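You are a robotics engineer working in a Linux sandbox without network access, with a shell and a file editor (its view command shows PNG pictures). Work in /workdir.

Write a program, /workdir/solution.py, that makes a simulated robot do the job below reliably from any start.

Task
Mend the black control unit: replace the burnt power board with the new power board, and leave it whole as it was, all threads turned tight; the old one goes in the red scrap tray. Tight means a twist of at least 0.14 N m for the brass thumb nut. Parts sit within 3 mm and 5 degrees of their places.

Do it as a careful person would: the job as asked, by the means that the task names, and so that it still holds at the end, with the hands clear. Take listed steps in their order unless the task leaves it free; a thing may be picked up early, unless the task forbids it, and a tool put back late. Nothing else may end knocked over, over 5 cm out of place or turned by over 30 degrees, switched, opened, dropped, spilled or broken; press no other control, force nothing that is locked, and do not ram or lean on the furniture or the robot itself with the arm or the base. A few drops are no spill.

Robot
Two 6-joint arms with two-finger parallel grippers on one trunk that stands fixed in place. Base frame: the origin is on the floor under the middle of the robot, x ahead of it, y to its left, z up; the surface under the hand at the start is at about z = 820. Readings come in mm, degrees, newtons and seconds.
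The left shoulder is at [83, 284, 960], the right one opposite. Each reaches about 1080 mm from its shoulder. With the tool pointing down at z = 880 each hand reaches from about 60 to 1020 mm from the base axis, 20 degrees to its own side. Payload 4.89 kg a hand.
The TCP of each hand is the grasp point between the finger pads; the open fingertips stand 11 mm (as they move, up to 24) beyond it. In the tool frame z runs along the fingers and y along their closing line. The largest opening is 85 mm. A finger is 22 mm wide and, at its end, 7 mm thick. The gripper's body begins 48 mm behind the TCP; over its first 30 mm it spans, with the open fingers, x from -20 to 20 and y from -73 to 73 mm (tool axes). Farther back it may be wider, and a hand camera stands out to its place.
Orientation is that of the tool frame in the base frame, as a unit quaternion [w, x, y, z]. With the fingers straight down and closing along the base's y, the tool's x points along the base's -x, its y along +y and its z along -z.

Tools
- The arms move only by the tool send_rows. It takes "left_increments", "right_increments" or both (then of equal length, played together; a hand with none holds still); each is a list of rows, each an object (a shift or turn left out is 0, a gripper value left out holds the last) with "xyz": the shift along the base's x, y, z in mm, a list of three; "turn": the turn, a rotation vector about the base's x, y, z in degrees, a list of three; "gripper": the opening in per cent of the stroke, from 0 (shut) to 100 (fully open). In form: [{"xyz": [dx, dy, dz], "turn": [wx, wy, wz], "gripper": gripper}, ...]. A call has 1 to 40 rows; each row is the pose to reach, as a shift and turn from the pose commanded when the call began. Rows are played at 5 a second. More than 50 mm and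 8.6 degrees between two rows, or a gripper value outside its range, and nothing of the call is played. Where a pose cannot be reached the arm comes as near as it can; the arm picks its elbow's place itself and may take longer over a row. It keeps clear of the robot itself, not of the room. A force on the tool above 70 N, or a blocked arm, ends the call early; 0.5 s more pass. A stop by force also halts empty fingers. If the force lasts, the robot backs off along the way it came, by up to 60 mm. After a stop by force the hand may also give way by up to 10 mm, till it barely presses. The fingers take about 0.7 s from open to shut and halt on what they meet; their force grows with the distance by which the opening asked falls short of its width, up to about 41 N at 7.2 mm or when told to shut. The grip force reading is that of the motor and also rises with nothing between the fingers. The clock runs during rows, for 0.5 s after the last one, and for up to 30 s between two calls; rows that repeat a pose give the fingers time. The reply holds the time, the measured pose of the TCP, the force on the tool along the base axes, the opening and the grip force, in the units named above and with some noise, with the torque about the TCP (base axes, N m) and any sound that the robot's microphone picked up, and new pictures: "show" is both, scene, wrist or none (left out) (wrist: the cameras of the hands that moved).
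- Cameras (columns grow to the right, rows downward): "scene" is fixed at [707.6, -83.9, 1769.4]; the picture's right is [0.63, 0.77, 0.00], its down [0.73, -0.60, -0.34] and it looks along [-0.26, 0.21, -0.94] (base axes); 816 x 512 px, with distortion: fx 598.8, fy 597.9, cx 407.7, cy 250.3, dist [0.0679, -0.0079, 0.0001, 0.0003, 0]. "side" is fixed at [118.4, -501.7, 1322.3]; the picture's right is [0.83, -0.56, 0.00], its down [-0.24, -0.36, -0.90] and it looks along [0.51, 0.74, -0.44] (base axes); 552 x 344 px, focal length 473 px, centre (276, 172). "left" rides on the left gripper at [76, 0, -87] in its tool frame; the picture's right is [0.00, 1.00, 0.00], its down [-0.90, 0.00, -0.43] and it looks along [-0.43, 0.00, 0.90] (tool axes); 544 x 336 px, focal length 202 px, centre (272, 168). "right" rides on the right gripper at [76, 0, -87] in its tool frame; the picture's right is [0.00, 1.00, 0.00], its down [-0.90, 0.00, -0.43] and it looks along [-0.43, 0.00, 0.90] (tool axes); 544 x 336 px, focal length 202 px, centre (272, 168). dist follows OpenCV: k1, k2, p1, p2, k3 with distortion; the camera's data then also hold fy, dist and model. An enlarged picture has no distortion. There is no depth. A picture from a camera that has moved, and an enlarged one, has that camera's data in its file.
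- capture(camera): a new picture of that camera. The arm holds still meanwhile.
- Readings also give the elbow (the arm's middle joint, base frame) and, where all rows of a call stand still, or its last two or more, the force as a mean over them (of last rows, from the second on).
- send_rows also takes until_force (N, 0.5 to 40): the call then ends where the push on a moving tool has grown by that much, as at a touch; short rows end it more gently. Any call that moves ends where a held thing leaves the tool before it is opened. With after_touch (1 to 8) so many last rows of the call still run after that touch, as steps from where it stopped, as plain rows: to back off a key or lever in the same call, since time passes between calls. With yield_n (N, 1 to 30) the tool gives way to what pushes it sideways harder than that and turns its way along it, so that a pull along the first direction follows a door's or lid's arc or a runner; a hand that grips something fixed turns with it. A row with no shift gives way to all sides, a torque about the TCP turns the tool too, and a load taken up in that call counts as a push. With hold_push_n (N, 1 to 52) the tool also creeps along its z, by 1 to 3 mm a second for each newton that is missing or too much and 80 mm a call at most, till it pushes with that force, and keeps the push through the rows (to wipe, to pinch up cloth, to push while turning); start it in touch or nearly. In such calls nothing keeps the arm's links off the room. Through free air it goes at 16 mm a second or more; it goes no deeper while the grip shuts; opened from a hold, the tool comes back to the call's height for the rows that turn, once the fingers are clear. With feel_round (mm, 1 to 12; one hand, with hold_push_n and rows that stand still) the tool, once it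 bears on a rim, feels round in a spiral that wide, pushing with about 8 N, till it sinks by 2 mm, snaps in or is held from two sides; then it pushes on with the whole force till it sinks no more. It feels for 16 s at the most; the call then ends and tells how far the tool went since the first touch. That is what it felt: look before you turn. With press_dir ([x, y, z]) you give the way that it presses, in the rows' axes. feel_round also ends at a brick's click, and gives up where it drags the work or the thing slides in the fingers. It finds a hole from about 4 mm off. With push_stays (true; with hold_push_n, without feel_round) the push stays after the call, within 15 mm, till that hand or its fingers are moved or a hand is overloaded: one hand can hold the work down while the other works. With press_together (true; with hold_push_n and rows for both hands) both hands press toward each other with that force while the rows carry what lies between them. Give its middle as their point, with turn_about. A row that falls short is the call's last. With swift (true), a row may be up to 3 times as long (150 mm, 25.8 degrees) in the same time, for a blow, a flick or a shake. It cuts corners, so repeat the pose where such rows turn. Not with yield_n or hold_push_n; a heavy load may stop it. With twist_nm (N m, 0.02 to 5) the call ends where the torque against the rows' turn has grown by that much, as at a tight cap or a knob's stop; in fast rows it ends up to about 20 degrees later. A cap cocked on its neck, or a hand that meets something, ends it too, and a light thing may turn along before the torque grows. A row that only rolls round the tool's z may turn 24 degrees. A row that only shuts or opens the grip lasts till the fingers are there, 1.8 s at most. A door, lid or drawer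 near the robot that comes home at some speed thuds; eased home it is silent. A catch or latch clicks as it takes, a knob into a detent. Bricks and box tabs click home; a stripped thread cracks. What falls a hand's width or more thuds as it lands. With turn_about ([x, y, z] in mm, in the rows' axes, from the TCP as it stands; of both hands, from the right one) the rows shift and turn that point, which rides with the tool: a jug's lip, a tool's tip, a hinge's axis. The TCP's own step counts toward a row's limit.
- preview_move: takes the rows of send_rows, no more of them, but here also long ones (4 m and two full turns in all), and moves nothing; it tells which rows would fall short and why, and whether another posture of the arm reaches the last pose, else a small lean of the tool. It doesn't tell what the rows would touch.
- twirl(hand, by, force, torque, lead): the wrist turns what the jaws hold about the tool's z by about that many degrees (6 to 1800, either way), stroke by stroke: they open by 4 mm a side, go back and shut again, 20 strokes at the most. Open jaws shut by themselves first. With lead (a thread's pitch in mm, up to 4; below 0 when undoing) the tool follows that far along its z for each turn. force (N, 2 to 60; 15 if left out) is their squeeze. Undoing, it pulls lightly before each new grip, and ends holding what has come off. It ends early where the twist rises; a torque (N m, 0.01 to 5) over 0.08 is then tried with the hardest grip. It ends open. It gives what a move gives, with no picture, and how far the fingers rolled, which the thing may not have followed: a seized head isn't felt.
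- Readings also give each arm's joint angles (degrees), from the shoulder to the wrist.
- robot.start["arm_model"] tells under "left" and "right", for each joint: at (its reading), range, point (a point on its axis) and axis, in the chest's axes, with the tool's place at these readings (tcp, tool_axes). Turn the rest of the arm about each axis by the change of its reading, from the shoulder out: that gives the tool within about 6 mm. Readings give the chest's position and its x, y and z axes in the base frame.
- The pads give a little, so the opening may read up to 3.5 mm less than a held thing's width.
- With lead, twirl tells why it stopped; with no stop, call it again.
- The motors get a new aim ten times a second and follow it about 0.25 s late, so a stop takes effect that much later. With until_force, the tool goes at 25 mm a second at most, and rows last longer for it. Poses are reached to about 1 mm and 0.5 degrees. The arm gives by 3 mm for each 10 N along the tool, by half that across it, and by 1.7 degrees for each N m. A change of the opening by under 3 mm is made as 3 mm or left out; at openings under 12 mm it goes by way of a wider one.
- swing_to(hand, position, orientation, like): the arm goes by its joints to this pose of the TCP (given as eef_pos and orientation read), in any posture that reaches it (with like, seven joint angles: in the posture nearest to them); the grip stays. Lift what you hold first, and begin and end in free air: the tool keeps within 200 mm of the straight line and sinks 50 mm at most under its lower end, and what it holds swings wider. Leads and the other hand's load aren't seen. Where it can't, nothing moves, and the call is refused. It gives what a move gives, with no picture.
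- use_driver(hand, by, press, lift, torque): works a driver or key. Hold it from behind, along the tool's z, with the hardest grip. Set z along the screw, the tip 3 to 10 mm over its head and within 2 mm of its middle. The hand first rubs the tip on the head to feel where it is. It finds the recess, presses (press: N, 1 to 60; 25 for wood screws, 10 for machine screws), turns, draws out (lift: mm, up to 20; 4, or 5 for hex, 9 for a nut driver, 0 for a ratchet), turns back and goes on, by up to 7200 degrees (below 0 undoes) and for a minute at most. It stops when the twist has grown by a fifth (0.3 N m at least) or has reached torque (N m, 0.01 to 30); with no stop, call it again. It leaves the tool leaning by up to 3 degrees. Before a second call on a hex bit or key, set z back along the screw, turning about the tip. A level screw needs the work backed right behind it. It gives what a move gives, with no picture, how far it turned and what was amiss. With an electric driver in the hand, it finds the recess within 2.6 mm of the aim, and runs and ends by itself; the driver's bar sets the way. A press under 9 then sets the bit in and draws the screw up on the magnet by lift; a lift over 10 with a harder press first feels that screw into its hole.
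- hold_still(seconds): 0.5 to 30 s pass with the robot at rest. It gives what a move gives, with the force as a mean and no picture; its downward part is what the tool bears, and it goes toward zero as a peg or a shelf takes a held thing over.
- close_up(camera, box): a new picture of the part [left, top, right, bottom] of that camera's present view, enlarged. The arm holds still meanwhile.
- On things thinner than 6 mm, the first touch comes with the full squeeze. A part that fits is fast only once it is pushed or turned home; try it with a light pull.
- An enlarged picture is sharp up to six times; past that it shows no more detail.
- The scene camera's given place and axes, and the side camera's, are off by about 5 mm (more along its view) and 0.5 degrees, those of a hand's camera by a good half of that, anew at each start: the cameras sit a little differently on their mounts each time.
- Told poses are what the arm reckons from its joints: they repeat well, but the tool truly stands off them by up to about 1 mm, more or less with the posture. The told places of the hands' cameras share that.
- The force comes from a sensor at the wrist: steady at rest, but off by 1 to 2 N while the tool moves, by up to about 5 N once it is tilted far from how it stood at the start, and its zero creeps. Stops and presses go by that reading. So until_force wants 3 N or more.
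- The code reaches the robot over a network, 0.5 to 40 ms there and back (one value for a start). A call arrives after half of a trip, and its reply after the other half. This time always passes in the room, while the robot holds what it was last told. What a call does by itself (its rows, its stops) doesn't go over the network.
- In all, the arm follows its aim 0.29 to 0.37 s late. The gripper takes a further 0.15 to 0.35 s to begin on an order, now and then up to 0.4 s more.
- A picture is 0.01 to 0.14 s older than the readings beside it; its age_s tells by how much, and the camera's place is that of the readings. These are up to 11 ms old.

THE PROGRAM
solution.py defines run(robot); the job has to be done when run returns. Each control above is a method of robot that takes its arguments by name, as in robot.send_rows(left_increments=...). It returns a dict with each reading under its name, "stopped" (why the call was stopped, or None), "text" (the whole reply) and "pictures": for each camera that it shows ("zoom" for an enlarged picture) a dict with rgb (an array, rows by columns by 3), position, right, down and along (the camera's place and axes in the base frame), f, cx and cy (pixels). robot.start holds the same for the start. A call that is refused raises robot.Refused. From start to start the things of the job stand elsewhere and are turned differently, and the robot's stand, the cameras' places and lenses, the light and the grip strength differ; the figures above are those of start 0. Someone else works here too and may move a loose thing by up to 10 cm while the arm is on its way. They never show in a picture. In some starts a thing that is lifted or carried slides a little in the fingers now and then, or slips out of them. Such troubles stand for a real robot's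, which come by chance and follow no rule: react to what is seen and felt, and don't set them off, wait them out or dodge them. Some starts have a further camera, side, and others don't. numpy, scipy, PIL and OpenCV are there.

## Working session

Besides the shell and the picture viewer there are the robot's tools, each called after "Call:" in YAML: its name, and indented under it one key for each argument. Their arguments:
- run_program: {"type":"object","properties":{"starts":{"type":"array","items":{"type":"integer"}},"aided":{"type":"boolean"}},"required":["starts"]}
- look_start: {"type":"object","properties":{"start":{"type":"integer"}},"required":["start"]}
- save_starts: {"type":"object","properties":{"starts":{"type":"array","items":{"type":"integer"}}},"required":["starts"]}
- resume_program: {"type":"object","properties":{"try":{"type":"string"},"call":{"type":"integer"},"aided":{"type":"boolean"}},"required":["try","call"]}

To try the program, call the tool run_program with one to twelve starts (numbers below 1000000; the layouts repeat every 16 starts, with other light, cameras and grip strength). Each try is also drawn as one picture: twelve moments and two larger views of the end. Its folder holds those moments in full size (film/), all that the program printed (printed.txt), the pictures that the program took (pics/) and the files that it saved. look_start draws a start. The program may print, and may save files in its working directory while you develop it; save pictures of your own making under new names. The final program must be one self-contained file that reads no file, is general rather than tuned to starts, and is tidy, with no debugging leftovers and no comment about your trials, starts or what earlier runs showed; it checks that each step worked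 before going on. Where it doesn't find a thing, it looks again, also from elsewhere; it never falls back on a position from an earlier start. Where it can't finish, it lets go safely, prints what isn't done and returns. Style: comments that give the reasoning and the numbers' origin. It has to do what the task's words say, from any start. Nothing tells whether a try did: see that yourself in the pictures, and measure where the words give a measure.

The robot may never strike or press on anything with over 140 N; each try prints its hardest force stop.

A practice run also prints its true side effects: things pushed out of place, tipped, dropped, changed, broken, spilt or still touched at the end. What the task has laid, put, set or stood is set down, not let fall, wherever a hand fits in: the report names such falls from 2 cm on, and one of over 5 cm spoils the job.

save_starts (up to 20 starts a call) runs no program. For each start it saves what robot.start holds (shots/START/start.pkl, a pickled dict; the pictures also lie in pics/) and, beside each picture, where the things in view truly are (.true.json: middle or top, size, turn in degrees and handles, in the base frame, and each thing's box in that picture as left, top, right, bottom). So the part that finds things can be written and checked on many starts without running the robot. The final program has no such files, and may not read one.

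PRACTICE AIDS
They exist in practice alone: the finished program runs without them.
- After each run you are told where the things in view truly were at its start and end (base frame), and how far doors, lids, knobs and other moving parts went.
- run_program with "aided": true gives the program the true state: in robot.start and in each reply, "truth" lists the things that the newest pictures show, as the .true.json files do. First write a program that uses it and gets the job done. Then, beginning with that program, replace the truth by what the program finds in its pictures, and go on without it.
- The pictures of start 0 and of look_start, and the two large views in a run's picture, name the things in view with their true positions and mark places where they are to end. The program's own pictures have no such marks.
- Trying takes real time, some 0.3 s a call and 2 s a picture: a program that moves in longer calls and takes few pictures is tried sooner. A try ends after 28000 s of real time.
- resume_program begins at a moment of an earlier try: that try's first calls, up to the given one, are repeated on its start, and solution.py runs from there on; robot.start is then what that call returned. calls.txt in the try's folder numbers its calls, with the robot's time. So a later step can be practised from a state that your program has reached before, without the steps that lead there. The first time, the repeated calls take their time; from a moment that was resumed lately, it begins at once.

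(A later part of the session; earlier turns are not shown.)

```bash
cd /workdir; ls dev dev/src; wc -l dev/src/*.py; cat dev/build.sh
```

```text
dev:
a.png
a.py
b.png
build.sh
charts.pkl
charts.png
debug.py
e1.py
e10.py
e11.py
e12.py
e2.py
e3.py
e4.py
e5.py
e6.py
e7.py
e8.py
e9.py
ed.py
final.py
hgeo.py
inject.py
lg.py
lib0.py
lib1.py
m0.npy
m0.png
m0T.npy
m1.png
m2.png
m3.png
meas0.py
meas1.py
mkcharts.py
mont.py
p1.py
sfm.py
sfm2.py
src
src_v18
src_v21
t1.py
t10.py
t11.py
t2.py
t3.py
t4.py
t5.py
t6.py
t7.py
t8.py
t9.py
vis.py
x1.py
x2.py
x_survey.py

dev/src:
00_head.py
10_geometry.py
20_parts.py
30_vision.py
40_arm.py
50_eyes.py
60_handling.py
65_holding.py
70_repair.py
   12 dev/src/00_head.py
   64 dev/src/10_geometry.py
  112 dev/src/20_parts.py
  205 dev/src/30_vision.py
  169 dev/src/40_arm.py
  267 dev/src/50_eyes.py
  336 dev/src/60_handling.py
  130 dev/src/65_holding.py
  315 dev/src/70_repair.py
 1610 total
cd /workdir; cat dev/src/*.py > dev/final.py; if [ "$1" = final ]; then cp dev/final.py solution.py; else cat dev/final.py dev/debug.py $1 > solution.py; fi; python -c "import solution" && wc -l solution.py
```

```bash
cd /workdir/dev/src; cat 00_head.py 10_geometry.py 20_parts.py
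```

```text
import itertools
from contextlib import contextmanager, suppress
from dataclasses import dataclass

import cv2
import numpy as np
from numpy.linalg import inv, norm
from scipy.ndimage import binary_erosion, distance_transform_edt, gaussian_filter1d
from scipy.optimize import least_squares
from scipy.spatial.transform import Rotation


# ----------------------------------------------------------------------------
# Poses: 4 x 4 matrices in the base frame, in mm and degrees.
# ----------------------------------------------------------------------------

UP = np.array([0.0, 0.0, 1.0])


def pose(xyz=(0, 0, 0), turn=(0, 0, 0)):
    """The pose with this shift and this rotation vector."""
    T = np.eye(4)
    T[:3, :3] = Rotation.from_rotvec(turn, degrees=True).as_matrix()
    T[:3, 3] = xyz
    return T


def flat(x, y, z, yaw=0.0):
    """The pose of a thing that lies level."""
    return pose((x, y, z), (0, 0, yaw))


HALF_TURN = flat(0, 0, 0, 180)


def lifted(T, height):
    return pose((0, 0, height)) @ T


def apply(T, points):
    return np.asarray(points, float) @ T[:3, :3].T + T[:3, 3]


def turn_of(T):
    return Rotation.from_matrix(T[:3, :3]).as_rotvec(degrees=True)


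def yaw_of(T):
    return np.degrees(np.arctan2(T[1, 0], T[0, 0]))


def tilt_of(T):
    return np.degrees(np.arccos(np.clip(T[2, 2], -1, 1)))


def levelled(T):
    return flat(*T[:3, 3], yaw_of(T))


def slid(start, T):
    """The pose nearest to T that a thing reaches from start by sliding on its support."""
    change = inv(start) @ T
    return start @ flat(*change[:2, 3], 0, yaw_of(change))


def apart(A, B):
    """Distance and angle between two poses."""
    return norm(A[:3, 3] - B[:3, 3]), norm(turn_of(inv(A) @ B))


def wrap(angle):
    return (angle + 180) % 360 - 180


def heading(angle):
    return np.array([np.cos(np.radians(angle)), np.sin(np.radians(angle)), 0.0])


# ----------------------------------------------------------------------------
# The parts. All sizes are those of the parts themselves, as measured. A part's
# frame lies in the middle of its underside, with x along its length and z up.
# ----------------------------------------------------------------------------

# Weights on log R, G, B that make a face stand out from what surrounds it.
# Steps in these logs do not change with exposure or colour cast.
CUES = {
    'white': (0.33, 0.33, 0.33), 'dark': (-0.8, -0.2, 0.0),
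    'green': (-1.0, 1.3, -0.3), 'blue': (-1.0, 0.0, 1.0),
    'red': (1.0, -1.0, 0.0), 'brass': (0.5, 1.0, -0.5),
}


def box_edge(half, z, cue, at=(0, 0), foot=None, flare=0.0, corner=2.0, step=3.5):
    """Points round a rectangle, a row each: place, foot, outward normal, cue.

    The foot is the edge below it, which forms the outline when seen from that side.
    On the long sides it stands out by flare.
    """
    rows = []
    for axis, side in itertools.product((0, 1), (-1, 1)):
        run = half[1 - axis] - corner
        for s in np.linspace(-run, run, int(2 * run / step) + 2):
            p, n = np.array([*at, z], float), np.zeros(3)
            p[axis] += side * half[axis]
            p[1 - axis] += s
            n[axis] = side
            rows.append([*p, *(p + axis * flare * n)[:2], z if foot is None else foot,
                         *n, *CUES[cue]])
    return np.array(rows)


def round_edge(radius, z, cue, places=((0, 0),), foot=None, count=12):
    """The same for discs or, with a negative radius, holes."""
    rows = []
    for at, angle in itertools.product(places, np.arange(count) * 360 / count):
        n = heading(angle)
        p = np.array([*at, z]) + radius * n
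        rows.append([*p, *p[:2], z if foot is None else foot, *n, *CUES[cue]])
    return np.array(rows)


@dataclass(eq=False)
class Shape:
    half: tuple             # half its length and width
    height: float
    face: float             # height of the face that paint describes
    paint: list             # for the search: colour, weight, half size, middle; later ones cover
    edges: np.ndarray       # for the fit
    tall: bool = False      # its side walls may hide its outline
    grip_z: float = 0.0     # TCP height at which the fingertips end 3 mm over the face beside the grip
    grip_width: float = 0.0
    margin: tuple = (0, 0)  # room on the table that it needs beyond its half length and width
    pull: float = 3.5       # N; if lifting it takes more, it is caught or the case hangs on it
    blocks: list = None     # half size, middle and top of its solid parts, unless it is one block


STUDS = ((52, 0), (-52, 0))         # the threaded studs, which also guide logic board and lid
PINS = ((34, -21), (-34, -21))      # the power board's locating pins
STUD_TIP, PIN_TIP, RIM, LID_TOP = 60.0, 13.0, 44.0, 47.0

LABEL = box_edge((35.2, 11.1), 6.6, 'white', at=(0, -27), step=2.5)
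LID_PAINT = [('table', 0.25, (80, 57), (0, 0)), ('dark', 0.0, (69, 47), (0, 0)),
             ('dark', 0.25, (63, 40), (0, 0)), ('dark', 0.25, (63, 11), (0, -27)),
             ('dark', 0.0, (39, 14), (0, -27)), ('white', 0.3, (34, 10), (0, -27))]
LID = Shape((65, 42), 19, 6, LID_PAINT, np.r_[LABEL, box_edge((65, 42), 6, 'dark', foot=3)],
            grip_z=33, grip_width=20.5, blocks=[((65, 42), (0, 0), 6), ((24, 10), (0, 0), 19)])
CASE_BLOCKS = [((72, 45), (0, 0), RIM)] + [((2, 2), stud, STUD_TIP) for stud in STUDS]
# The case's cooling fins stand out by 3 mm just under the rim, its connectors by 13 mm at one
# end; the rest of its margin is for the knuckles of a hand that works beside it.
UNIT = Shape((65, 42), 64, 47, LID_PAINT + [('brass', 0.2, (13, 13), stud) for stud in STUDS],
             np.r_[LABEL + np.r_[0, 0, 41, 0, 0, 41, np.zeros(6)],
                   box_edge((65, 42), 47, 'dark', foot=37.7, flare=3, corner=11)],
             tall=True, grip_z=74, grip_width=20.5, margin=(16, 10), pull=9, blocks=CASE_BLOCKS)
CASE = Shape((65, 42), 60, 43,
             [('table', 0.4, (80, 60), (0, 0)), ('dark', 0.0, (69, 48), (0, 0)),
              ('dark', 0.7, (64, 41), (0, 0)), ('table', -1.0, (52, 26), (0, 0))],
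             np.r_[box_edge((65, 42), 42.6, 'dark', foot=37.7, flare=3, corner=11),
                   round_edge(1.6, STUD_TIP + 0.2, 'white', STUDS)],
             tall=True, margin=(16, 10), blocks=CASE_BLOCKS)
LOGIC = Shape((59, 30), 15, 1.7,
              [('blue', -0.6, (68, 39), (0, 0)), ('blue', 1.1, (58, 29), (0, 0)),
               ('blue', -0.3, (12, 8), (0, 0))],
              np.r_[box_edge((59, 30), 1.7, 'blue', foot=0.5),
                    round_edge(-3.2, 1.7, 'blue', STUDS, foot=0.5),
                    box_edge((12.85, 8.85), 13.8, 'brass', foot=1.7)],
              grip_z=28.7, grip_width=18)
# Holes on one side and capacitors on the other tell which way round a power board lies.
POWER_MARKS = np.r_[round_edge(-2.7, 4, 'green', PINS),
                    round_edge(4.9, 20.3, 'white', ((33.2, 16.1), (-33.2, 16.1)))]
POWER_EDGES = np.r_[box_edge((42, 29), 4, 'green', foot=2.5, step=3), POWER_MARKS,
                    box_edge((21, 4.85), 20.6, 'white', corner=1)]
POWER_PAINT = [('green', -0.6, (51, 38), (0, 0)), ('green', 1.1, (41, 28), (0, 0)),
               ('green', 0.0, (22, 11), (0, 0))]
POWER = Shape((42, 29), 22, 4, POWER_PAINT, POWER_EDGES, grip_z=31.5, grip_width=19)
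BURNT = Shape((42, 29), 22, 4, POWER_PAINT + [('green', -0.4, (19, 20), (7, 0))], POWER_EDGES,
              grip_z=31.5, grip_width=19)
NUT = Shape((10, 10), 17, 15, [('brass', -0.6, (19, 19), (0, 0)), ('brass', 0.0, (13, 13), (0, 0)),
                               ('brass', 1.0, (8, 8), (0, 0))],
            np.r_[round_edge(10.05, 17, 'brass', count=32), round_edge(-3.1, 17, 'brass', count=16)],
            grip_z=31, grip_width=20.4, margin=(14, 14), pull=2.2)      # the margin is for the fingers
TRAY = Shape((67.5, 50), 22, 21, [('red', -0.6, (78, 60), (0, 0)), ('red', 1.0, (66, 49), (0, 0))],
             box_edge((67.5, 50), 21, 'red', corner=12), tall=True)
TRAY_FLOOR = 4.0

# Where the parts sit in the case.
POWER_SEAT, LOGIC_SEAT, LID_SEAT = pose((0, 0, 4)), pose((0, 0, 27.6)), pose((0, 0, 41))
NUT_SEATS = [pose((*stud, 47)) for stud in STUDS]
NUT_REST = 4.7      # how high over its seat a loose nut rests on the start of the thread
```

```bash
cd /workdir/dev/src; cat 30_vision.py 40_arm.py
```

```text
# ----------------------------------------------------------------------------
# Seeing: colours find a part roughly, its edges then give its pose.
# ----------------------------------------------------------------------------

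class View:
    """An undistorted picture and the pose of the camera that took it."""

    def __init__(self, picture, mount=np.eye(4)):
        self.rgb = np.asarray(picture['rgb'], np.float32)
        self.f = picture['f']
        self.centre = np.array([picture['cx'], picture['cy']]) - 0.5    # counted from a pixel's middle
        self.told = np.eye(4)
        axes = np.array([picture[key] for key in ('right', 'down', 'along')]).T
        self.told[:3, :3] = Rotation.from_matrix(axes).as_matrix()
        self.told[:3, 3] = picture['position']
        self.mount = mount      # how the camera really sits, against its told pose

    def project(self, points, mount=None):
        """Pixels of base-frame points, and the size of a pixel there in mm."""
        camera = self.told @ (self.mount if mount is None else mount)
        local = (np.asarray(points) - camera[:3, 3]) @ camera[:3, :3]
        pixel = np.maximum(local[..., 2], 1.0) / self.f
        return self.centre + local[..., :2] / pixel[..., None], pixel

    def holds(self, uv, margin=1):
        size = np.array(self.rgb.shape[1::-1])
        return np.all((uv >= margin) & (uv <= size - 1 - margin), axis=-1)

    def sample(self, uv):
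        uv = uv.astype(np.float32)
        return cv2.remap(self.rgb, uv[..., 0], uv[..., 1], cv2.INTER_LINEAR,
                         borderMode=cv2.BORDER_REPLICATE)

    def colours(self, grid):
        """For each colour, how well (0 to 1) the points of a grid show it.

        Colours are judged against the tan table top, which takes out exposure and colour cast.
        """
        def tones(rgb):
            r, g, b = np.moveaxis(np.log(cv2.GaussianBlur(rgb, (0, 0), 0.7) + 8), -1, 0)
            return np.array([(r + g + b) / 3, r - g, g - b])

        def ramp(value, zero, one):
            return np.clip((value - zero) / (one - zero), 0, 1)

        all_over = tones(self.rgb)
        tan = (all_over[0] > 4) & (abs(all_over[1] - 0.3) < 0.18) & (abs(all_over[2] - 0.35) < 0.22)
        table = np.median(all_over[:, tan], axis=1) if tan.mean() > 0.02 else [4.95, 0.22, 0.29]
        uv = self.project(grid)[0]
        light, red, yellow = tones(self.sample(uv)) - np.reshape(table, (3, 1, 1))
        # The table is redder than grey by 0.22 and yellower by 0.29.
        grey = ramp(np.hypot(red + 0.22, yellow + 0.29), 0.26, 0.16)
        maps = {
            'table': ramp(np.hypot(red, yellow), 0.19, 0.09) * ramp(abs(light + 0.2), 0.72, 0.52),
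            'dark': grey * ramp(light, 0.15, -0.1),
            'white': grey * ramp(light, 0.0, 0.25),
            'green': ramp(red, -0.27, -0.4) * ramp(yellow, -0.3, -0.2),
            'blue': ramp(yellow, -0.42, -0.55) * ramp(red, -0.2, -0.3),
            'red': ramp(red, 0.2, 0.35) * ramp(yellow, 0.05, -0.05),
            'brass': ramp(yellow, 0.08, 0.22) * ramp(abs(red), 0.4, 0.25),
        }
        return {name: (value * self.holds(uv)).astype(np.float32) for name, value in maps.items()}


def level_grid(middle, radius, z, cell):
    steps = np.arange(-radius, radius + 1, cell)
    x, y = np.meshgrid(middle[0] + steps, middle[1] + steps)
    return np.stack([x, y, np.full_like(x, z)], axis=-1)


def seek(view, shape, middle, radius, z):
    """Likely poses, best first, of a part that lies level at height z: (score, pose) pairs."""
    cell = 1.5 if shape is NUT else 3.0
    grid = level_grid(middle, radius + shape.half[0], z + shape.face, cell)
    maps = view.colours(grid)
    around = level_grid((0, 0), cell * np.ceil(norm(shape.paint[0][2]) / cell), 0, cell)
    yaws = [0] if shape is NUT else range(0, 360, 8)
    scores = []
    for yaw in yaws:
        local = apply(flat(0, 0, 0, -yaw), around)[..., :2]
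        owner = np.full(local.shape[:2], -1)
        for i, (_, _, half, at) in enumerate(shape.paint):
            owner[np.all(abs(local - at) <= half, axis=-1)] = i
        kernels = {}
        for i, (colour, weight, _, _) in enumerate(shape.paint):
            kernels[colour] = kernels.get(colour, 0) + weight * (owner == i) / np.sum(owner == i)
        scores.append(sum(cv2.filter2D(maps[colour], -1, kernel, borderType=cv2.BORDER_CONSTANT)
                          for colour, kernel in kernels.items()))
    best, turn = np.max(scores, axis=0), np.argmax(scores, axis=0)
    found = []
    while len(found) < 3 and best.max() > 0.3:
        at = np.unravel_index(best.argmax(), best.shape)
        found.append((best[at], flat(*grid[at][:2], z, yaws[turn[at]])))
        best[norm(grid - grid[at], axis=-1) < 1.6 * shape.half[1]] = 0
    return found


def match_edges(view, edges, T, reach):
    """Seek each edge point of a part at T in the picture, up to reach mm across its edge.

    Returns the points (part frame), where they were found, the edges' normals in the
    picture, which points are in view and which were found.
    """
    top, foot, outward, cue = (edges[:, i:i + 3] for i in (0, 3, 6, 9))
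    uv, pixel = view.project(apply(T, top))
    along = view.project(apply(T, top + np.cross(UP, outward)))[0] - uv
    along /= norm(along, axis=1, keepdims=True) + 1e-9
    across = along[:, ::-1] * (-1, 1)
    foot_uv = view.project(apply(T, foot))[0]
    use_foot = np.sum((foot_uv - uv) * across, axis=1, keepdims=True) > 0
    points, uv = np.where(use_foot, foot, top), np.where(use_foot, foot_uv, uv)
    shown = view.holds(uv, margin=4)

    span = max(reach / np.median(pixel), 2.0)
    step = max(0.5, span / 30)
    offsets = np.arange(-np.ceil(span / step) - 6, np.ceil(span / step) + 7) * step
    line = uv[:, None] + offsets[None, :, None] * across[:, None]
    colour = np.mean([view.sample(line + k * along[:, None]) for k in (-1.2, 0, 1.2)], axis=0)
    # The 8 grey levels added keep the grain of black faces from counting as an edge.
    level = np.einsum('nkc,nc->nk', np.log(colour + 8), cue)
    fall = -5 * gaussian_filter1d(level, 2.0, axis=1, order=1)      # about the step's height
    peak = (fall >= np.roll(fall, 1, 1)) & (fall >= np.roll(fall, -1, 1)) & (abs(offsets) <= span)
    merit = peak * np.sqrt(np.maximum(fall, 0)) * np.exp(-0.35 * (offsets / span) ** 2)
    best = np.argmax(merit, axis=1)
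    found = shown & ((fall * peak)[np.arange(len(edges)), best] > 0.15)
    # Logs pull an edge toward its dark side, so its place is taken from the plain colours.
    change = np.sum(gaussian_filter1d(colour, 1.0, axis=1, order=1) ** 2, axis=2)
    weight = (change + 1e-6) * (abs(np.arange(len(offsets)) - best[:, None]) <= 4)
    place = uv + (weight @ offsets / weight.sum(axis=1))[:, None] * across
    return points, place, across, shown, found


def edge_misfit(view, matched, T, mount=None):
    """How far, in pixels, each point that was found lies off its edge."""
    points, place, across, _, found = matched
    return found * np.sum((view.project(apply(T, points), mount)[0] - place) * across, axis=1)


def clear_edges(view, shape, T):
    """The edges of a part, less those of its outline behind which its own wall shows."""
    if not shape.tall:
        return shape.edges
    place, outward = shape.edges[:, :3], shape.edges[:, 6:9]
    outline = np.any(abs(place[:, :2]) >= shape.half, axis=1)
    facing = np.sum((apply(inv(T), view.told[:3, 3]) - place) * outward, axis=1) > -3
    return shape.edges[~(outline & facing)]


def agreement(view, edges, T):
    """The share of a part's edge points that the picture bears out.

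    It is the lesser of two shares, along and across the part, because a part
    that has shifted lengthwise still bears out its long sides.
    """
    matched = match_edges(view, edges, T, 1.0)
    shown, found = matched[3:]
    tolerance = max(1.5, 0.4 / view.project(T[:3, 3])[1])
    good = found & (abs(edge_misfit(view, matched, T)) < tolerance)
    weight = edges[:, 6:8] ** 2
    return np.min(good @ weight / np.maximum(shown @ weight, weight.sum(axis=0) / 2 + 1))


def fit(views, shape, guess, slack, reach, calibrate=False):
    """Move a part's pose until its edges lie on those in the pictures; returns pose and agreement.

    slack: how far the guess may be off along and about the part's axes (mm, degrees).
    reach: how far from the guess edges are sought at first (mm).
    With calibrate, the mount of the views' camera is fitted too.
    """
    # The mount's slack is the stated error of a hand's camera.
    slack = np.array([*slack, *([3, 3, 3, 0.4, 0.4, 0.4] if calibrate else [])], float)
    edges = [clear_edges(view, shape, guess) for view in views]
    x = np.zeros(len(slack))

    def unpack(x):
        d = x * slack
        return guess @ pose(d[:3], d[3:6]), pose(d[6:9], d[9:]) if calibrate else None

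    def misfit(x):
        T, mount = unpack(x)
        return np.concatenate([edge_misfit(v, m, T, mount) for v, m in zip(views, matches)])

    for reach in np.r_[np.geomspace(reach, 1.0, 4), 1.0]:
        T = unpack(x)[0]
        matches = [match_edges(v, e, T, reach) for v, e in zip(views, edges)]
        # Ever narrower weights let go of points that fell on fingers, shadows or other things.
        widest = max(1.0, 0.5 * reach / views[0].project(T[:3, 3])[1])
        for width in np.geomspace(widest, max(0.7, widest / 4), 4):
            weight = 1 / (1 + (misfit(x) / width) ** 2) / width
            x = least_squares(lambda x: np.r_[misfit(x) * weight, x], x, method='lm', max_nfev=40).x
        if calibrate:
            for view in views:
                view.mount = unpack(x)[1]
    T = unpack(x)[0]
    return T, np.mean([agreement(v, e, T) for v, e in zip(views, edges)])


def bare_table(view, grid):
    """Which points of a grid on the table, with their neighbours, show bare table top."""
    # Seen coarsely or at a flat angle, a small thing such as a fuse would be missed.
    way = view.told[:3, 3] - grid
    sharp = view.project(grid)[1] * norm(way, axis=-1) / np.maximum(way[..., 2], 1) < 3.5
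    return binary_erosion(sharp & (view.colours(grid)['table'] > 0.6))


# ----------------------------------------------------------------------------
# Moving.
# ----------------------------------------------------------------------------

TABLE = 820.0                       # the stated height of the table
TRANSIT = 112.0                     # TCP over it at which a held part clears the unit's nuts by 15 mm
DOWN = pose(turn=(0, 180, 0))       # fingers straight down, the camera toward -x
OPEN = 85.0                         # largest opening
FINGERTIP = 24.0                    # how far nearly shut fingers reach beyond the TCP
REACH = 885.0                       # of an upright hand from its arm's base, by the links below
WRIST_TURN = 166.0                  # the wrist's last joint ends at 175 degrees either way


class Setback(Exception):
    """A step has not worked; the message says why."""


class Arm:
    """One arm with its hand and camera. Poses are those of the tool."""

    def __init__(self, robot, name, readings):
        self.robot, self.name, self.readings = robot, name, readings
        self.side = 1 if name == 'right' else -1
        self.base = np.add(robot.start['chest position'], robot.start['arm_model'][name]['point'][0])
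        # High in front of its own shoulder, an arm is out of the other's way and of the cameras'.
        self.home = self.upright(self.base + (340, 0, 210))
        self.aim = self.tool        # the commanded pose, from which rows count
        self.lens = inv(self.tool) @ View(robot.start['pictures'][name]).told
        self.mount = np.eye(4)
        self.calibrated = False
        self.zero = 0.0             # the upward force that the open hand read last
        self.emptied = None         # where the fingers were when something last left them

    def read(self, key):
        return np.array(self.readings[f'{self.name}_{key}'], float)

    @property
    def tool(self):
        w, x, y, z = self.read('orientation')
        return pose(self.read('eef_pos'), Rotation.from_quat([x, y, z, w]).as_rotvec(degrees=True))

    def bearing(self, point):
        """Direction of the plane that the arm bends in, which passes 134 mm outside its wrist."""
        x, y = point[:2] - self.base[:2]
        return np.degrees(np.arctan2(y, x) - self.side * np.arcsin(134 / max(np.hypot(x, y), 135)))

    def split(self, T):
        """A pose as x, y, z, lean about x and y, and the wrist's turn from its middle."""
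        axis = np.cross(-UP, T[:3, 2])
        lean = axis / (norm(axis) + 1e-12) * (180 - tilt_of(T))
        yaw = yaw_of(pose(turn=-lean) @ T @ DOWN)
        return np.r_[T[:3, 3], lean[:2], wrap(yaw - self.bearing(T[:3, 3]))]

    def join(self, values):
        point, lean, turn = values[:3], values[3:5], values[5]
        return pose(point, (*lean, 0)) @ flat(0, 0, 0, turn + self.bearing(point)) @ DOWN

    def upright(self, point, turn=0.0):
        return self.join(np.r_[point, 0, 0, turn])

    def links(self, T):
        """The ends of the arm's links from the elbow to the palm, or None if T is out of reach.

        The lengths are those of arm_model; 8 mm of the full stretch are kept in hand.
        Each wrist joint's housing stands out behind it by about 45 mm.
        """
        along = T[:3, 2]
        third = T[:3, 3] - 242 * along
        inward = heading(self.bearing(third) + 90 * self.side)
        link = self.side * np.cross(along, inward)
        link /= norm(link)
        second = third - 100 * link
        first = second - 134 * inward
        line = first - self.base
        length = norm(line)
        if not 200 < length < 425 + 392 - 8 or abs(self.split(T)[5]) > WRIST_TURN + 2:
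            return None
        part = (length ** 2 + 425 ** 2 - 392 ** 2) / (2 * length)
        over = self.side * np.cross(line, inward) * np.sqrt(425 ** 2 - part ** 2)
        elbow = self.base + (line * part + over) / length
        return np.array([(elbow, first), (first - 20 * inward, second), (second - 20 * link, third),
                         (third - 20 * along, T[:3, 3] - 90 * along)])

    def reaches(self, *poses):
        return all(self.links(T) is not None for T in poses)

    def balls(self, T, opening):
        """Forearm, wrist, fingers, camera and the box behind the hand as balls: x, y, z, radius."""
        links = self.links(T)
        axes = np.linspace(links[:, 0], links[:, 1], 12).reshape(-1, 3)
        hand = [(0, side * (opening / 2 + out), z, radius) for side in (-1, 1)
                for out, z, radius in ((4, 8, 12), (10, -15, 15), (12, -45, 21))]
        hand = np.array(hand + [(76, 0, -97, 32), (-35, 0, -115, 30)], float)
        return np.r_[np.c_[axes, np.full(len(axes), 43)], np.c_[apply(T, hand[:, :3]), hand[:, 3]]]

    def path(self, start, end, step=45.0, roll=22.0):
        """Poses on the straight way to end that keep the wrist within its range."""
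        a, b = self.split(start), self.split(end)
        spin = b[5] + self.bearing(b[:3]) - a[5] - self.bearing(a[:3])
        count = max(1, norm(b[:3] - a[:3]) / step, abs(spin) / roll + norm(b[3:5] - a[3:5]) / 8)
        return [self.join(values) for values in np.linspace(a, b, int(np.ceil(count)) + 1)[1:]]

    def play(self, steps, **options):
        """Send poses, each with an opening in mm or None, as one call; returns its reply."""
        rows = []
        for T, opening in steps:
            rows.append({'xyz': (T - self.aim)[:3, 3].tolist(),
                         'turn': turn_of(T @ inv(self.aim)).tolist()})
            if opening is not None:
                rows[-1]['gripper'] = 100 * opening / OPEN
        reply = self.robot.send_rows(**{f'{self.name}_increments': rows}, **options)
        self.readings.update(reply)
        self.aim = self.tool if reply['stopped'] or 'hold_push_n' in options else steps[-1][0]
        if 'held thing' in (reply['stopped'] or ''):
            self.emptied = self.tool
        return reply

    def move(self, T, opening=None, step=45.0):
        """A move through free air; the last pose is repeated so that the arm has come to rest."""
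        for _ in range(3):
            # swift only lets the wrist roll at its usual speed while the hand travels.
            steps = [(P, opening) for P in self.path(self.aim, T, step) + [T]]
            reply = self.play(steps[:40], swift=True)
            distance, angle = apart(self.tool, T)
            if reply['stopped'] and 'held thing' not in reply['stopped']:
                break
            if distance < 2.5 and angle < 1.5:
                return
            self.aim = self.tool
        raise Setback(f'the {self.name} arm did not get where it was sent ({reply["stopped"]})')

    def settle(self, T):
        """Move to T and take out what the arm's friction and earlier stops have left over."""
        self.move(T)
        for _ in range(2):
            distance, angle = apart(self.tool, T)
            if distance < 0.25 and angle < 0.2:
                break
            self.aim = self.tool
            self.move(T)

    def feel(self, T, gently, force=4.0):
        """Move to T until something is touched, the last gently mm at 10 mm/s; tells if so.

        A stop takes a third of a second, in which the push grows by 3 N for each mm.
        """
        share = min(1.0, gently / (apart(self.aim, T)[0] + 1e-9))
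        near = self.join(share * self.split(self.aim) + (1 - share) * self.split(T))
        poses = self.path(self.aim, near, 5, 8) + self.path(near, T, 2, 8)
        return bool(self.play([(P, None) for P in poses + [T]], until_force=force)['stopped'])

    def set_fingers(self, opening):
        self.play([(self.aim, opening), (self.aim, None)])


def hover(T):
    """The pose over T at which a hand may travel."""
    return lifted(T, max(0.0, TABLE + TRANSIT - T[2, 3]))


def is_low(arm):
    return arm.aim[2, 3] < TABLE + TRANSIT - 3


def gap(a, b):
    """The free space between two sets of balls."""
    return np.min(norm(a[:, None, :3] - b[:, :3], axis=-1) - a[:, None, 3] - b[:, 3])
```

```bash
cd /workdir/dev/src; cat 50_eyes.py 65_holding.py
```

```text
# ----------------------------------------------------------------------------
# Keeping track of the things on the bench.
# ----------------------------------------------------------------------------

CELL = 3.0              # of the chart of bare table
LEVEL_SLACK = (5, 5, 0.2, 0.05, 0.05, 5)    # a part that lies flat on a known support
ROUGH_SLACK = (5, 5, 4, 0.5, 0.5, 5)        # the same, with the stated errors of a camera's pose
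FREE_SLACK = (5, 5, 6, 5, 5, 5)             # one that may lie on anything
HELD_SLACK = (2, 1.5, 4, 1, 3, 1)           # the pads let a part slide and tip only in their plane


@dataclass(eq=False)
class Thing:
    name: str
    shape: Shape
    seat: np.ndarray = None     # its place in the case
    mounted: bool = False       # whether it sits there
    at: np.ndarray = None       # its pose where it last rested
    berth: np.ndarray = None    # a place on the table that is kept free for it


class Bench:
    """The robot, the things of the job and the ways to find them."""

    def __init__(self, robot):
        self.robot = robot
        readings = dict(robot.start)
        self.arms = {name: Arm(robot, name, readings) for name in ('right', 'left')}
        self.hand, self.helper = self.arms.values()     # the one that works, the one that holds
        self.fixed_cameras = [name for name in ('scene', 'side') if name in robot.start['pictures']]
        self.case = Thing('control unit', UNIT)
        self.tray = Thing('scrap tray', TRAY)
        self.new = Thing('new power board', POWER, POWER_SEAT)
        self.burnt = Thing('burnt power board', BURNT, POWER_SEAT, True)
        self.logic = Thing('logic board', LOGIC, LOGIC_SEAT, True)
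        self.lid = Thing('lid', LID, LID_SEAT, True)
        self.nuts = [Thing(f'{which} thumb nut', NUT, seat, True)
                     for which, seat in zip(('first', 'second'), NUT_SEATS)]
        self.things = [self.case, self.tray, self.new, self.burnt, self.logic, self.lid, *self.nuts]
        self.grid = level_grid((700, -120), 630, TABLE, CELL)
        self.bare = np.zeros(self.grid.shape[:2], bool)     # table with at most those things on it

    def note(self, thing, T):
        """Record a thing's pose; the parts in the case go with it."""
        thing.at = T
        for part in self.things:
            if thing is self.case and part.mounted:
                part.at = T @ part.seat

    def rise(self, arm):
        if is_low(arm):
            arm.move(hover(arm.aim), step=25)

    def rest(self, arm):
        if apart(arm.aim, arm.home)[0] > 10:
            self.rise(arm)
            arm.move(arm.home)

    def travel(self, arm, T, opening=None, step=45.0):
        """Bring a hand over T, above all things, with the other arm out of the way."""
        self.rest(self.helper if arm is self.hand else self.hand)
        self.rise(arm)
        arm.move(hover(T), opening, step)

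    def view(self, camera, shape=None, T=None):
        """A new picture of all that a camera sees, or of a part at T: None if that is out of view."""
        frame = View(self.robot.start['pictures'][camera])
        if camera in self.arms:
            arm = self.arms[camera]
            frame.told, frame.mount = arm.tool @ arm.lens, arm.mount
        size = np.array(frame.rgb.shape[1::-1])
        low, high = np.zeros(2), size
        if shape:
            x, y = np.add(shape.half, 12)
            corners = list(itertools.product((-x, x), (-y, y), (shape.face, shape.height)))
            uv = frame.project(apply(T, corners))[0]
            middle = (uv.min(axis=0) + uv.max(axis=0)) / 2
            if not frame.holds(middle):
                return None
            half = np.maximum(uv.max(axis=0) - middle, size / 12)    # sharp up to six times
            low, high = np.maximum(middle - half, 0), np.minimum(middle + half, size)
        reply = self.robot.close_up(camera=camera, box=[int(edge) for edge in (*low, *high)])
        return View(reply['pictures']['zoom'], frame.mount)

    def confirm(self, camera, thing, guess=None, sure=0.5):
        """Look closely for a thing at a guess, or where it was; if it is there, note its pose.

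        Fingers and tall parts may hide up to half of its edges. The case and the tray
        stand flat; a part may also lie aslant, unless it fits well as it was guessed.
        """
        guess = thing.at if guess is None else guess
        view = self.view(camera, thing.shape, guess)
        if view is None:
            return False
        level = LEVEL_SLACK if camera in self.arms and self.arms[camera].calibrated else ROUGH_SLACK
        tries = [(level, sure + 0.1), (FREE_SLACK, sure)]
        for slack, least in [(level, sure)] if thing.shape.tall else tries:
            T, score = fit([view], thing.shape, guess, slack, 6)
            if thing.shape in (POWER, BURNT):
                other, other_score = fit([view], thing.shape, T @ HALF_TURN, slack, 3)
                if other_score > score + 0.05:
                    T, score = other, other_score
            if score > least:
                self.note(thing, slid(guess, T) if slack is level else T)
                return True
        return False

    def sight(self, camera, thing, radius):
        """Seek a thing in a camera's whole view, within radius of where it was."""
        view = self.view(camera)
        middle, heights = (700, 0), [TABLE]
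        if thing.at is not None:
            middle = thing.at[:2, 3]
            if not thing.shape.tall:    # a fallen part may lie on another, in the case or on top of it
                heights += [TABLE + 25, TABLE + 50]
        twins = [other.at for other in self.things if other is not thing and other.at is not None
                 and other.shape.half == thing.shape.half and thing.shape in (NUT, POWER, BURNT)]
        guesses = sum((seek(view, thing.shape, middle, radius, z) for z in heights), [])
        guesses = [T for _, T in sorted(guesses, key=lambda guess: -guess[0])
                   if all(norm((T - twin)[:2, 3]) > thing.shape.half[1] * 1.5 for twin in twins)]
        for guess in guesses[:4]:
            # Only the lid's label tells from afar which way round a thing lies;
            # the others are taken to have turned by less than a quarter.
            if thing.at is not None and thing.shape not in (LID, UNIT) and apart(guess, thing.at)[1] > 90:
                guess = guess @ HALF_TURN
            if self.confirm(camera, thing, guess):
                return True
        return False

    def lookout(self, place, turn, height=210, arms=None):
        """An arm and its pose high over a place, or as near to that as one reaches."""
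        point = np.r_[place[:2], TABLE + height]
        for back, arm in itertools.product(range(0, 900, 10), arms or self.arms.values()):
            way = (arm.base + (400, 0, 0) - point) * (1, 1, 0)
            T = arm.upright(point + back * way / norm(way), turn)
            if arm.reaches(T):
                return arm, T
        raise Setback('no camera gets over the place')

    def overlook(self, thing):
        """A lookout on a thing; where the hand stops short, its camera is turned to the far side."""
        arm, T = self.lookout(thing.at[:, 3], 0, 160)
        if norm((T - thing.at)[:2, 3]) > 25:
            return self.lookout(thing.at[:, 3], 160)
        return arm, T

    def search(self, thing):
        """Seek a thing with every camera and from several places."""
        if any(self.sight(camera, thing, 500) for camera in self.fixed_cameras):
            return
        places = [(550, -200), (800, -150), (750, 100), (450, 50)]
        if thing.at is not None:
            places.insert(0, thing.at[:2, 3])
        for place in places:
            for turn in (0, 110, -110):
                arm, T = self.lookout(place, turn)
                self.travel(arm, T, OPEN)
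                if self.sight(arm.name, thing, 400):
                    return
            self.rest(arm)
            if any(self.sight(camera, thing, 500) for camera in self.fixed_cameras):
                return
        raise Setback(f'the {thing.name} is nowhere to be seen')

    def find(self, thing, vantage=None):
        """Make sure of a thing's pose from close by; vantage gives the arm and its pose for that.

        Things may have been moved or have fallen, so this ends only when the thing
        is seen where the hand was sent for it. Returns the arm.
        """
        for _ in range(5):
            arm, T = vantage() if vantage else self.overlook(thing)
            self.travel(arm, T, OPEN)
            expected = thing.at
            if not (self.confirm(arm.name, thing) or self.sight(arm.name, thing, 130)):
                self.search(thing)
            elif max(apart(expected, thing.at)) < 12:
                return arm
        raise Setback(f'the {thing.name} cannot be seen clearly')

    def locate(self, thing):
        """Find a part that has fallen. Its height follows from lines of sight from two sides."""
        across, ends = [], []
        for turn in (-80, 80):
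            arm = self.find(thing, lambda: self.lookout(thing.at[:, 3], turn, 150))
            top = apply(thing.at, (0, 0, thing.shape.face))
            way = top - (arm.tool @ arm.lens)[:3, 3]
            across.append(np.eye(3) - np.outer(way, way) / (way @ way))
            ends.append(across[-1] @ top)
        T = pose(np.linalg.solve(sum(across), sum(ends)) - top) @ thing.at
        # A slant that raises its end by under a millimetre is within the fit's error.
        if np.radians(tilt_of(T)) * thing.shape.half[0] < 1.2:
            T = flat(*T[:2, 3], TABLE if T[2, 3] < TABLE + 3 else T[2, 3], yaw_of(T))
        self.note(thing, T)

    def survey(self):
        """Find the things of the job and chart the bare table round the unit."""
        self.rest(self.helper)
        for thing in (self.case, self.new, self.tray):
            self.search(thing)
            self.bare |= self.footprint(thing, 10)
        self.find(self.case)
        self.chart()

    def chart(self):
        self.bare |= self.footprint(self.case, 10)      # the 10 mm take in its shadow
        # The second place is on the working hand's side, where it reaches most of the table.
        for aside, turn in ((0, -120), (0, 0), (0, 120), (-200, 120), (-200, 0), (-200, -120)):
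            self.travel(*self.lookout(self.case.at[:2, 3] + (0, aside), turn, arms=[self.hand]), OPEN)
            self.bare |= bare_table(self.view(self.hand.name), self.grid)
        self.bare |= bare_table(self.view('scene'), self.grid)

    def calibrate(self):
        """Find how the working hand's camera really sits.

        Only its true mount makes the unit stand at one place from all sides and heights.
        """
        hand, case = self.hand, self.case
        self.find(case, lambda: self.lookout(case.at[:, 3], -120, arms=[hand]))
        views = []
        for height, turn in ((210, -120), (210, 0), (210, 120), (TRANSIT, 120), (TRANSIT, 0), (TRANSIT, -120)):
            self.travel(*self.lookout(case.at[:, 3], turn, height, [hand]))
            views.append(self.view(hand.name, UNIT, case.at))
        views = [view for view in views if view]
        T, score = fit(views, UNIT, case.at, LEVEL_SLACK, 8, calibrate=True)
        if score < 0.6:
            raise Setback('the hand camera could not be calibrated')
        hand.mount, hand.calibrated = views[0].mount, True
        self.note(case, slid(case.at, T))

    def footprint(self, thing, margin=0, T=None):
        """The points of the chart that a thing covers."""
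        local = apply(inv(levelled(thing.at if T is None else T)), self.grid)[..., :2]
        return np.all(abs(local) < np.add(thing.shape.half, thing.shape.margin) + margin, axis=-1)

    def at_points(self, chart, points):
        cells = np.rint((points[..., 1::-1] - self.grid[0, 0, 1::-1]) / CELL).astype(int)
        return chart[tuple(np.moveaxis(np.clip(cells, 0, len(chart) - 1), -1, 0))]

    def spots(self, thing, arms, reach=REACH, cost=0.0):
        """Poses on bare table for a thing that the arms reach, place by place from the unit outward."""
        free = self.bare.copy()
        for other in self.things:
            T = other.berth if other.mounted else other.at
            if other is not thing and T is not None:
                free &= ~self.footprint(other, T=T)
        x, y = np.add(thing.shape.half, thing.shape.margin)
        room = distance_transform_edt(free, CELL)
        if thing.shape is NUT:      # off its own end of the unit, so that its way does not cross the lid
            cost = cost + norm(self.grid - apply(self.case.at, 2 * thing.seat[:3, 3]), axis=-1)
        else:                       # a place well away from edges and clutter is worth a longer way
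            cost = cost + norm(self.grid - self.case.at[:3, 3], axis=-1) - 1.5 * np.minimum(room, 90)
        for arm in arms:
            cost[norm(self.grid[..., :2] - arm.base[:2], axis=-1) > reach] = np.inf
        probes = [(*xy, 0) for xy in itertools.product(np.linspace(-x, x, 13), np.linspace(-y, y, 8))]
        # The wider margin keeps a neighbour's edge from being taken for the thing's own.
        for margin in (20, 10, 5):
            left = np.where(room > y + margin, cost, np.inf)
            while np.isfinite(left.min()):
                point = self.grid[np.unravel_index(left.argmin(), left.shape)]
                left[norm(self.grid - point, axis=-1) < 14] = np.inf
                poses = [flat(*point, yaw) for yaw in range(0, 360, 15)]
                clear = self.at_points(room, np.array([apply(T, probes) for T in poses])).min(axis=1) > margin
                if clear.any():
                    yield list(itertools.compress(poses, clear))


# ----------------------------------------------------------------------------
# Holding the case down. It weighs 5 N and slides easily: the logic board's plug
# would lift it, and a nut would spin it from about 0.1 N m on.
# ----------------------------------------------------------------------------

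ELBOW_ROOM = 12.0       # least gap between the two arms' balls
CLUTTER = (25, 100)     # dips allowed at first, which only the beaker would meet, and at need


@dataclass
class Hold:
    arm: Arm
    at: np.ndarray
    opening: float
    balls: np.ndarray
    clutter: float      # how far the arm dips into the 100 mm that unknown things may stand up
    way: list = None    # poses that lead there from the arm's home


class Holding(Handling):

    def holds(self, arm, poses, opening, case):
        """Those of the poses that an arm reaches while it stays above tray and parts (22 mm)."""
        poses = list(filter(arm.reaches, poses))
        balls = np.reshape([arm.balls(T, opening) for T in poses], (-1, len(arm.balls(arm.home, 0)), 4))
        height = balls[..., 2] - balls[..., 3] - TABLE
        beside = norm(balls[..., :2] - case[:2, 3], axis=-1) > 110
        room = self.at_points(distance_transform_edt(self.bare, CELL), balls)
        unknown = beside & (room < balls[..., 3])
        clutter = np.max(100 - height, axis=1, where=unknown, initial=0)
        return [Hold(arm, T, opening, balls[i], clutter[i]) for i, T in enumerate(poses) if height[i].min() > 27]

    def way_to(self, hold, waiting):
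        """Poses that lead from an arm's home to its hold, past the other arm's balls, or None."""
        arm, T = hold.arm, hold.at
        near = lifted(T @ pose((0, 0, -70)), 25)
        behind = T[:3, 2] * (-1, -1, 0) / norm(T[:2, 2])
        aside = np.array([0, -arm.side, 0])
        # To pass under or round the other arm's wrist, the hand may have to come in from farther off.
        for shift in ([], [120 * behind], [240 * behind], [120 * aside], [240 * aside]):
            way = [pose(xyz) @ near for xyz in shift] + [near, lifted(T, 10)]
            path = [P for ends in zip([arm.home] + way, way) for P in arm.path(*ends)]
            if all(arm.reaches(P) and gap(arm.balls(P, hold.opening), waiting) > ELBOW_ROOM for P in path[::-1]):
                return way
        return None

    def best_hold(self, holds, busy, waiting):
        """The first of the holds that clear the clutter and the other arm best, or None.

        That arm's balls are those that it sweeps at work, and those while it waits for the hold.
        """
        options = [(gap(hold.balls, busy), hold) for hold in holds]
        options = [(round((hold.clutter - min(space, 25)) / 5), hold)
                   for space, hold in options if space > ELBOW_ROOM]
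        for _, hold in sorted(options, key=lambda option: option[0])[:20]:
            hold.way = self.way_to(hold, waiting)
            if hold.way:
                return hold
        return None

    def rim_hold(self, case):
        """The arm and grip that draw the logic board out, and the hold that goes with them, or None.

        The other hand comes in along the case, leaning by 50 degrees, and rests a fingertip
        on either long rim: an opening of 74 mm puts the pads' middles over them.
        """
        for clutter, (arm, other), turn, end in itertools.product(
                CLUTTER, itertools.permutations(self.arms.values()), (180, 90, 270), (0, 180)):
            grip = grip_pose(LOGIC, end + turn)
            T = case @ LOGIC_SEAT @ grip
            rest = case @ flat(0, 0, 0, end) @ pose((-48, 0, RIM + 19), (0, -50, 0)) @ DOWN
            if arm.reaches(T, hover(T)):
                holds = self.holds(other, [rest, rest @ HALF_TURN], 74, case)
                balls = arm.balls(T, 18)
                hold = self.best_hold([hold for hold in holds if hold.clutter < clutter], balls, balls)
                if hold:
                    return arm, grip, hold
        return None

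    def lid_hold(self, case, seat):
        """The range that the wrist can turn a nut through, and the hold that goes with it, or None.

        The shut fingers press on the flat of the lid between its fins and its edge, best
        far from the nut. Their lowest corner lies about 9 mm off the middle of their end.
        """
        poses = []
        toward_nut = case if seat[0, 3] > 0 else case @ HALF_TURN
        for x, lean, swing, roll in itertools.product(
                (-48, -20, 5), (40, 50), sorted(range(-150, 151, 15), key=abs), (90, -90, 0, 180)):
            end = flat(x, np.copysign(26, -swing), LID_TOP + 9 * np.sin(np.radians(lean)), swing)
            poses.append(toward_nut @ end @ pose(turn=(0, -lean, 0)) @ flat(0, 0, FINGERTIP, roll) @ DOWN)
        holds = self.holds(self.helper, poses, 0, case)
        point = apply(case @ seat, (0, 0, NUT.grip_z))
        # Long strokes save time, but keeping out of the clutter comes first.
        for clutter, span in itertools.product(CLUTTER, (2 * WRIST_TURN, 220, 110)):
            for low in np.arange(-WRIST_TURN, WRIST_TURN - span + 1, 55):
                work = [self.hand.upright(point, turn) for turn in np.linspace(low, low + span, int(span / 25))]
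                work += [hover(T) for T in work]
                if self.hand.reaches(*work):
                    busy = np.concatenate([self.hand.balls(T, 28) for T in work])
                    waiting = self.hand.balls(hover(self.hand.upright(point, low + span / 2)), 28)
                    hold = self.best_hold([hold for hold in holds if hold.clutter < clutter], busy, waiting)
                    if hold:
                        return low, low + span, hold
        return None

    @contextmanager
    def holding(self, hold):
        """Keep the case pressed down with about 15 N."""
        arm, passed = hold.arm, []
        try:
            for T in hold.way[:-1]:
                passed.append(T)
                arm.move(T, hold.opening)
            passed.append(hold.way[-1])
            zero = arm.read('force')[2]
            if (arm.feel(hold.way[-1], 0, 6) or not arm.feel(lifted(hold.at, -8), 18)
                    or arm.tool[2, 3] > hold.at[2, 3] + 5):
                raise Setback('the second hand did not meet the case where it should')
            for _ in range(4):
                missing = 15 - (arm.read('force')[2] - zero)
                if missing > 2:     # the arm gives by about 0.3 mm a newton
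                    arm.play([(lifted(arm.aim, -0.3 * missing * share), None) for share in (0.5, 1, 1)])
            yield
        finally:
            for T in reversed(passed):
                arm.move(T, step=5 if T is hold.way[-1] else 45)
            self.rest(arm)
```

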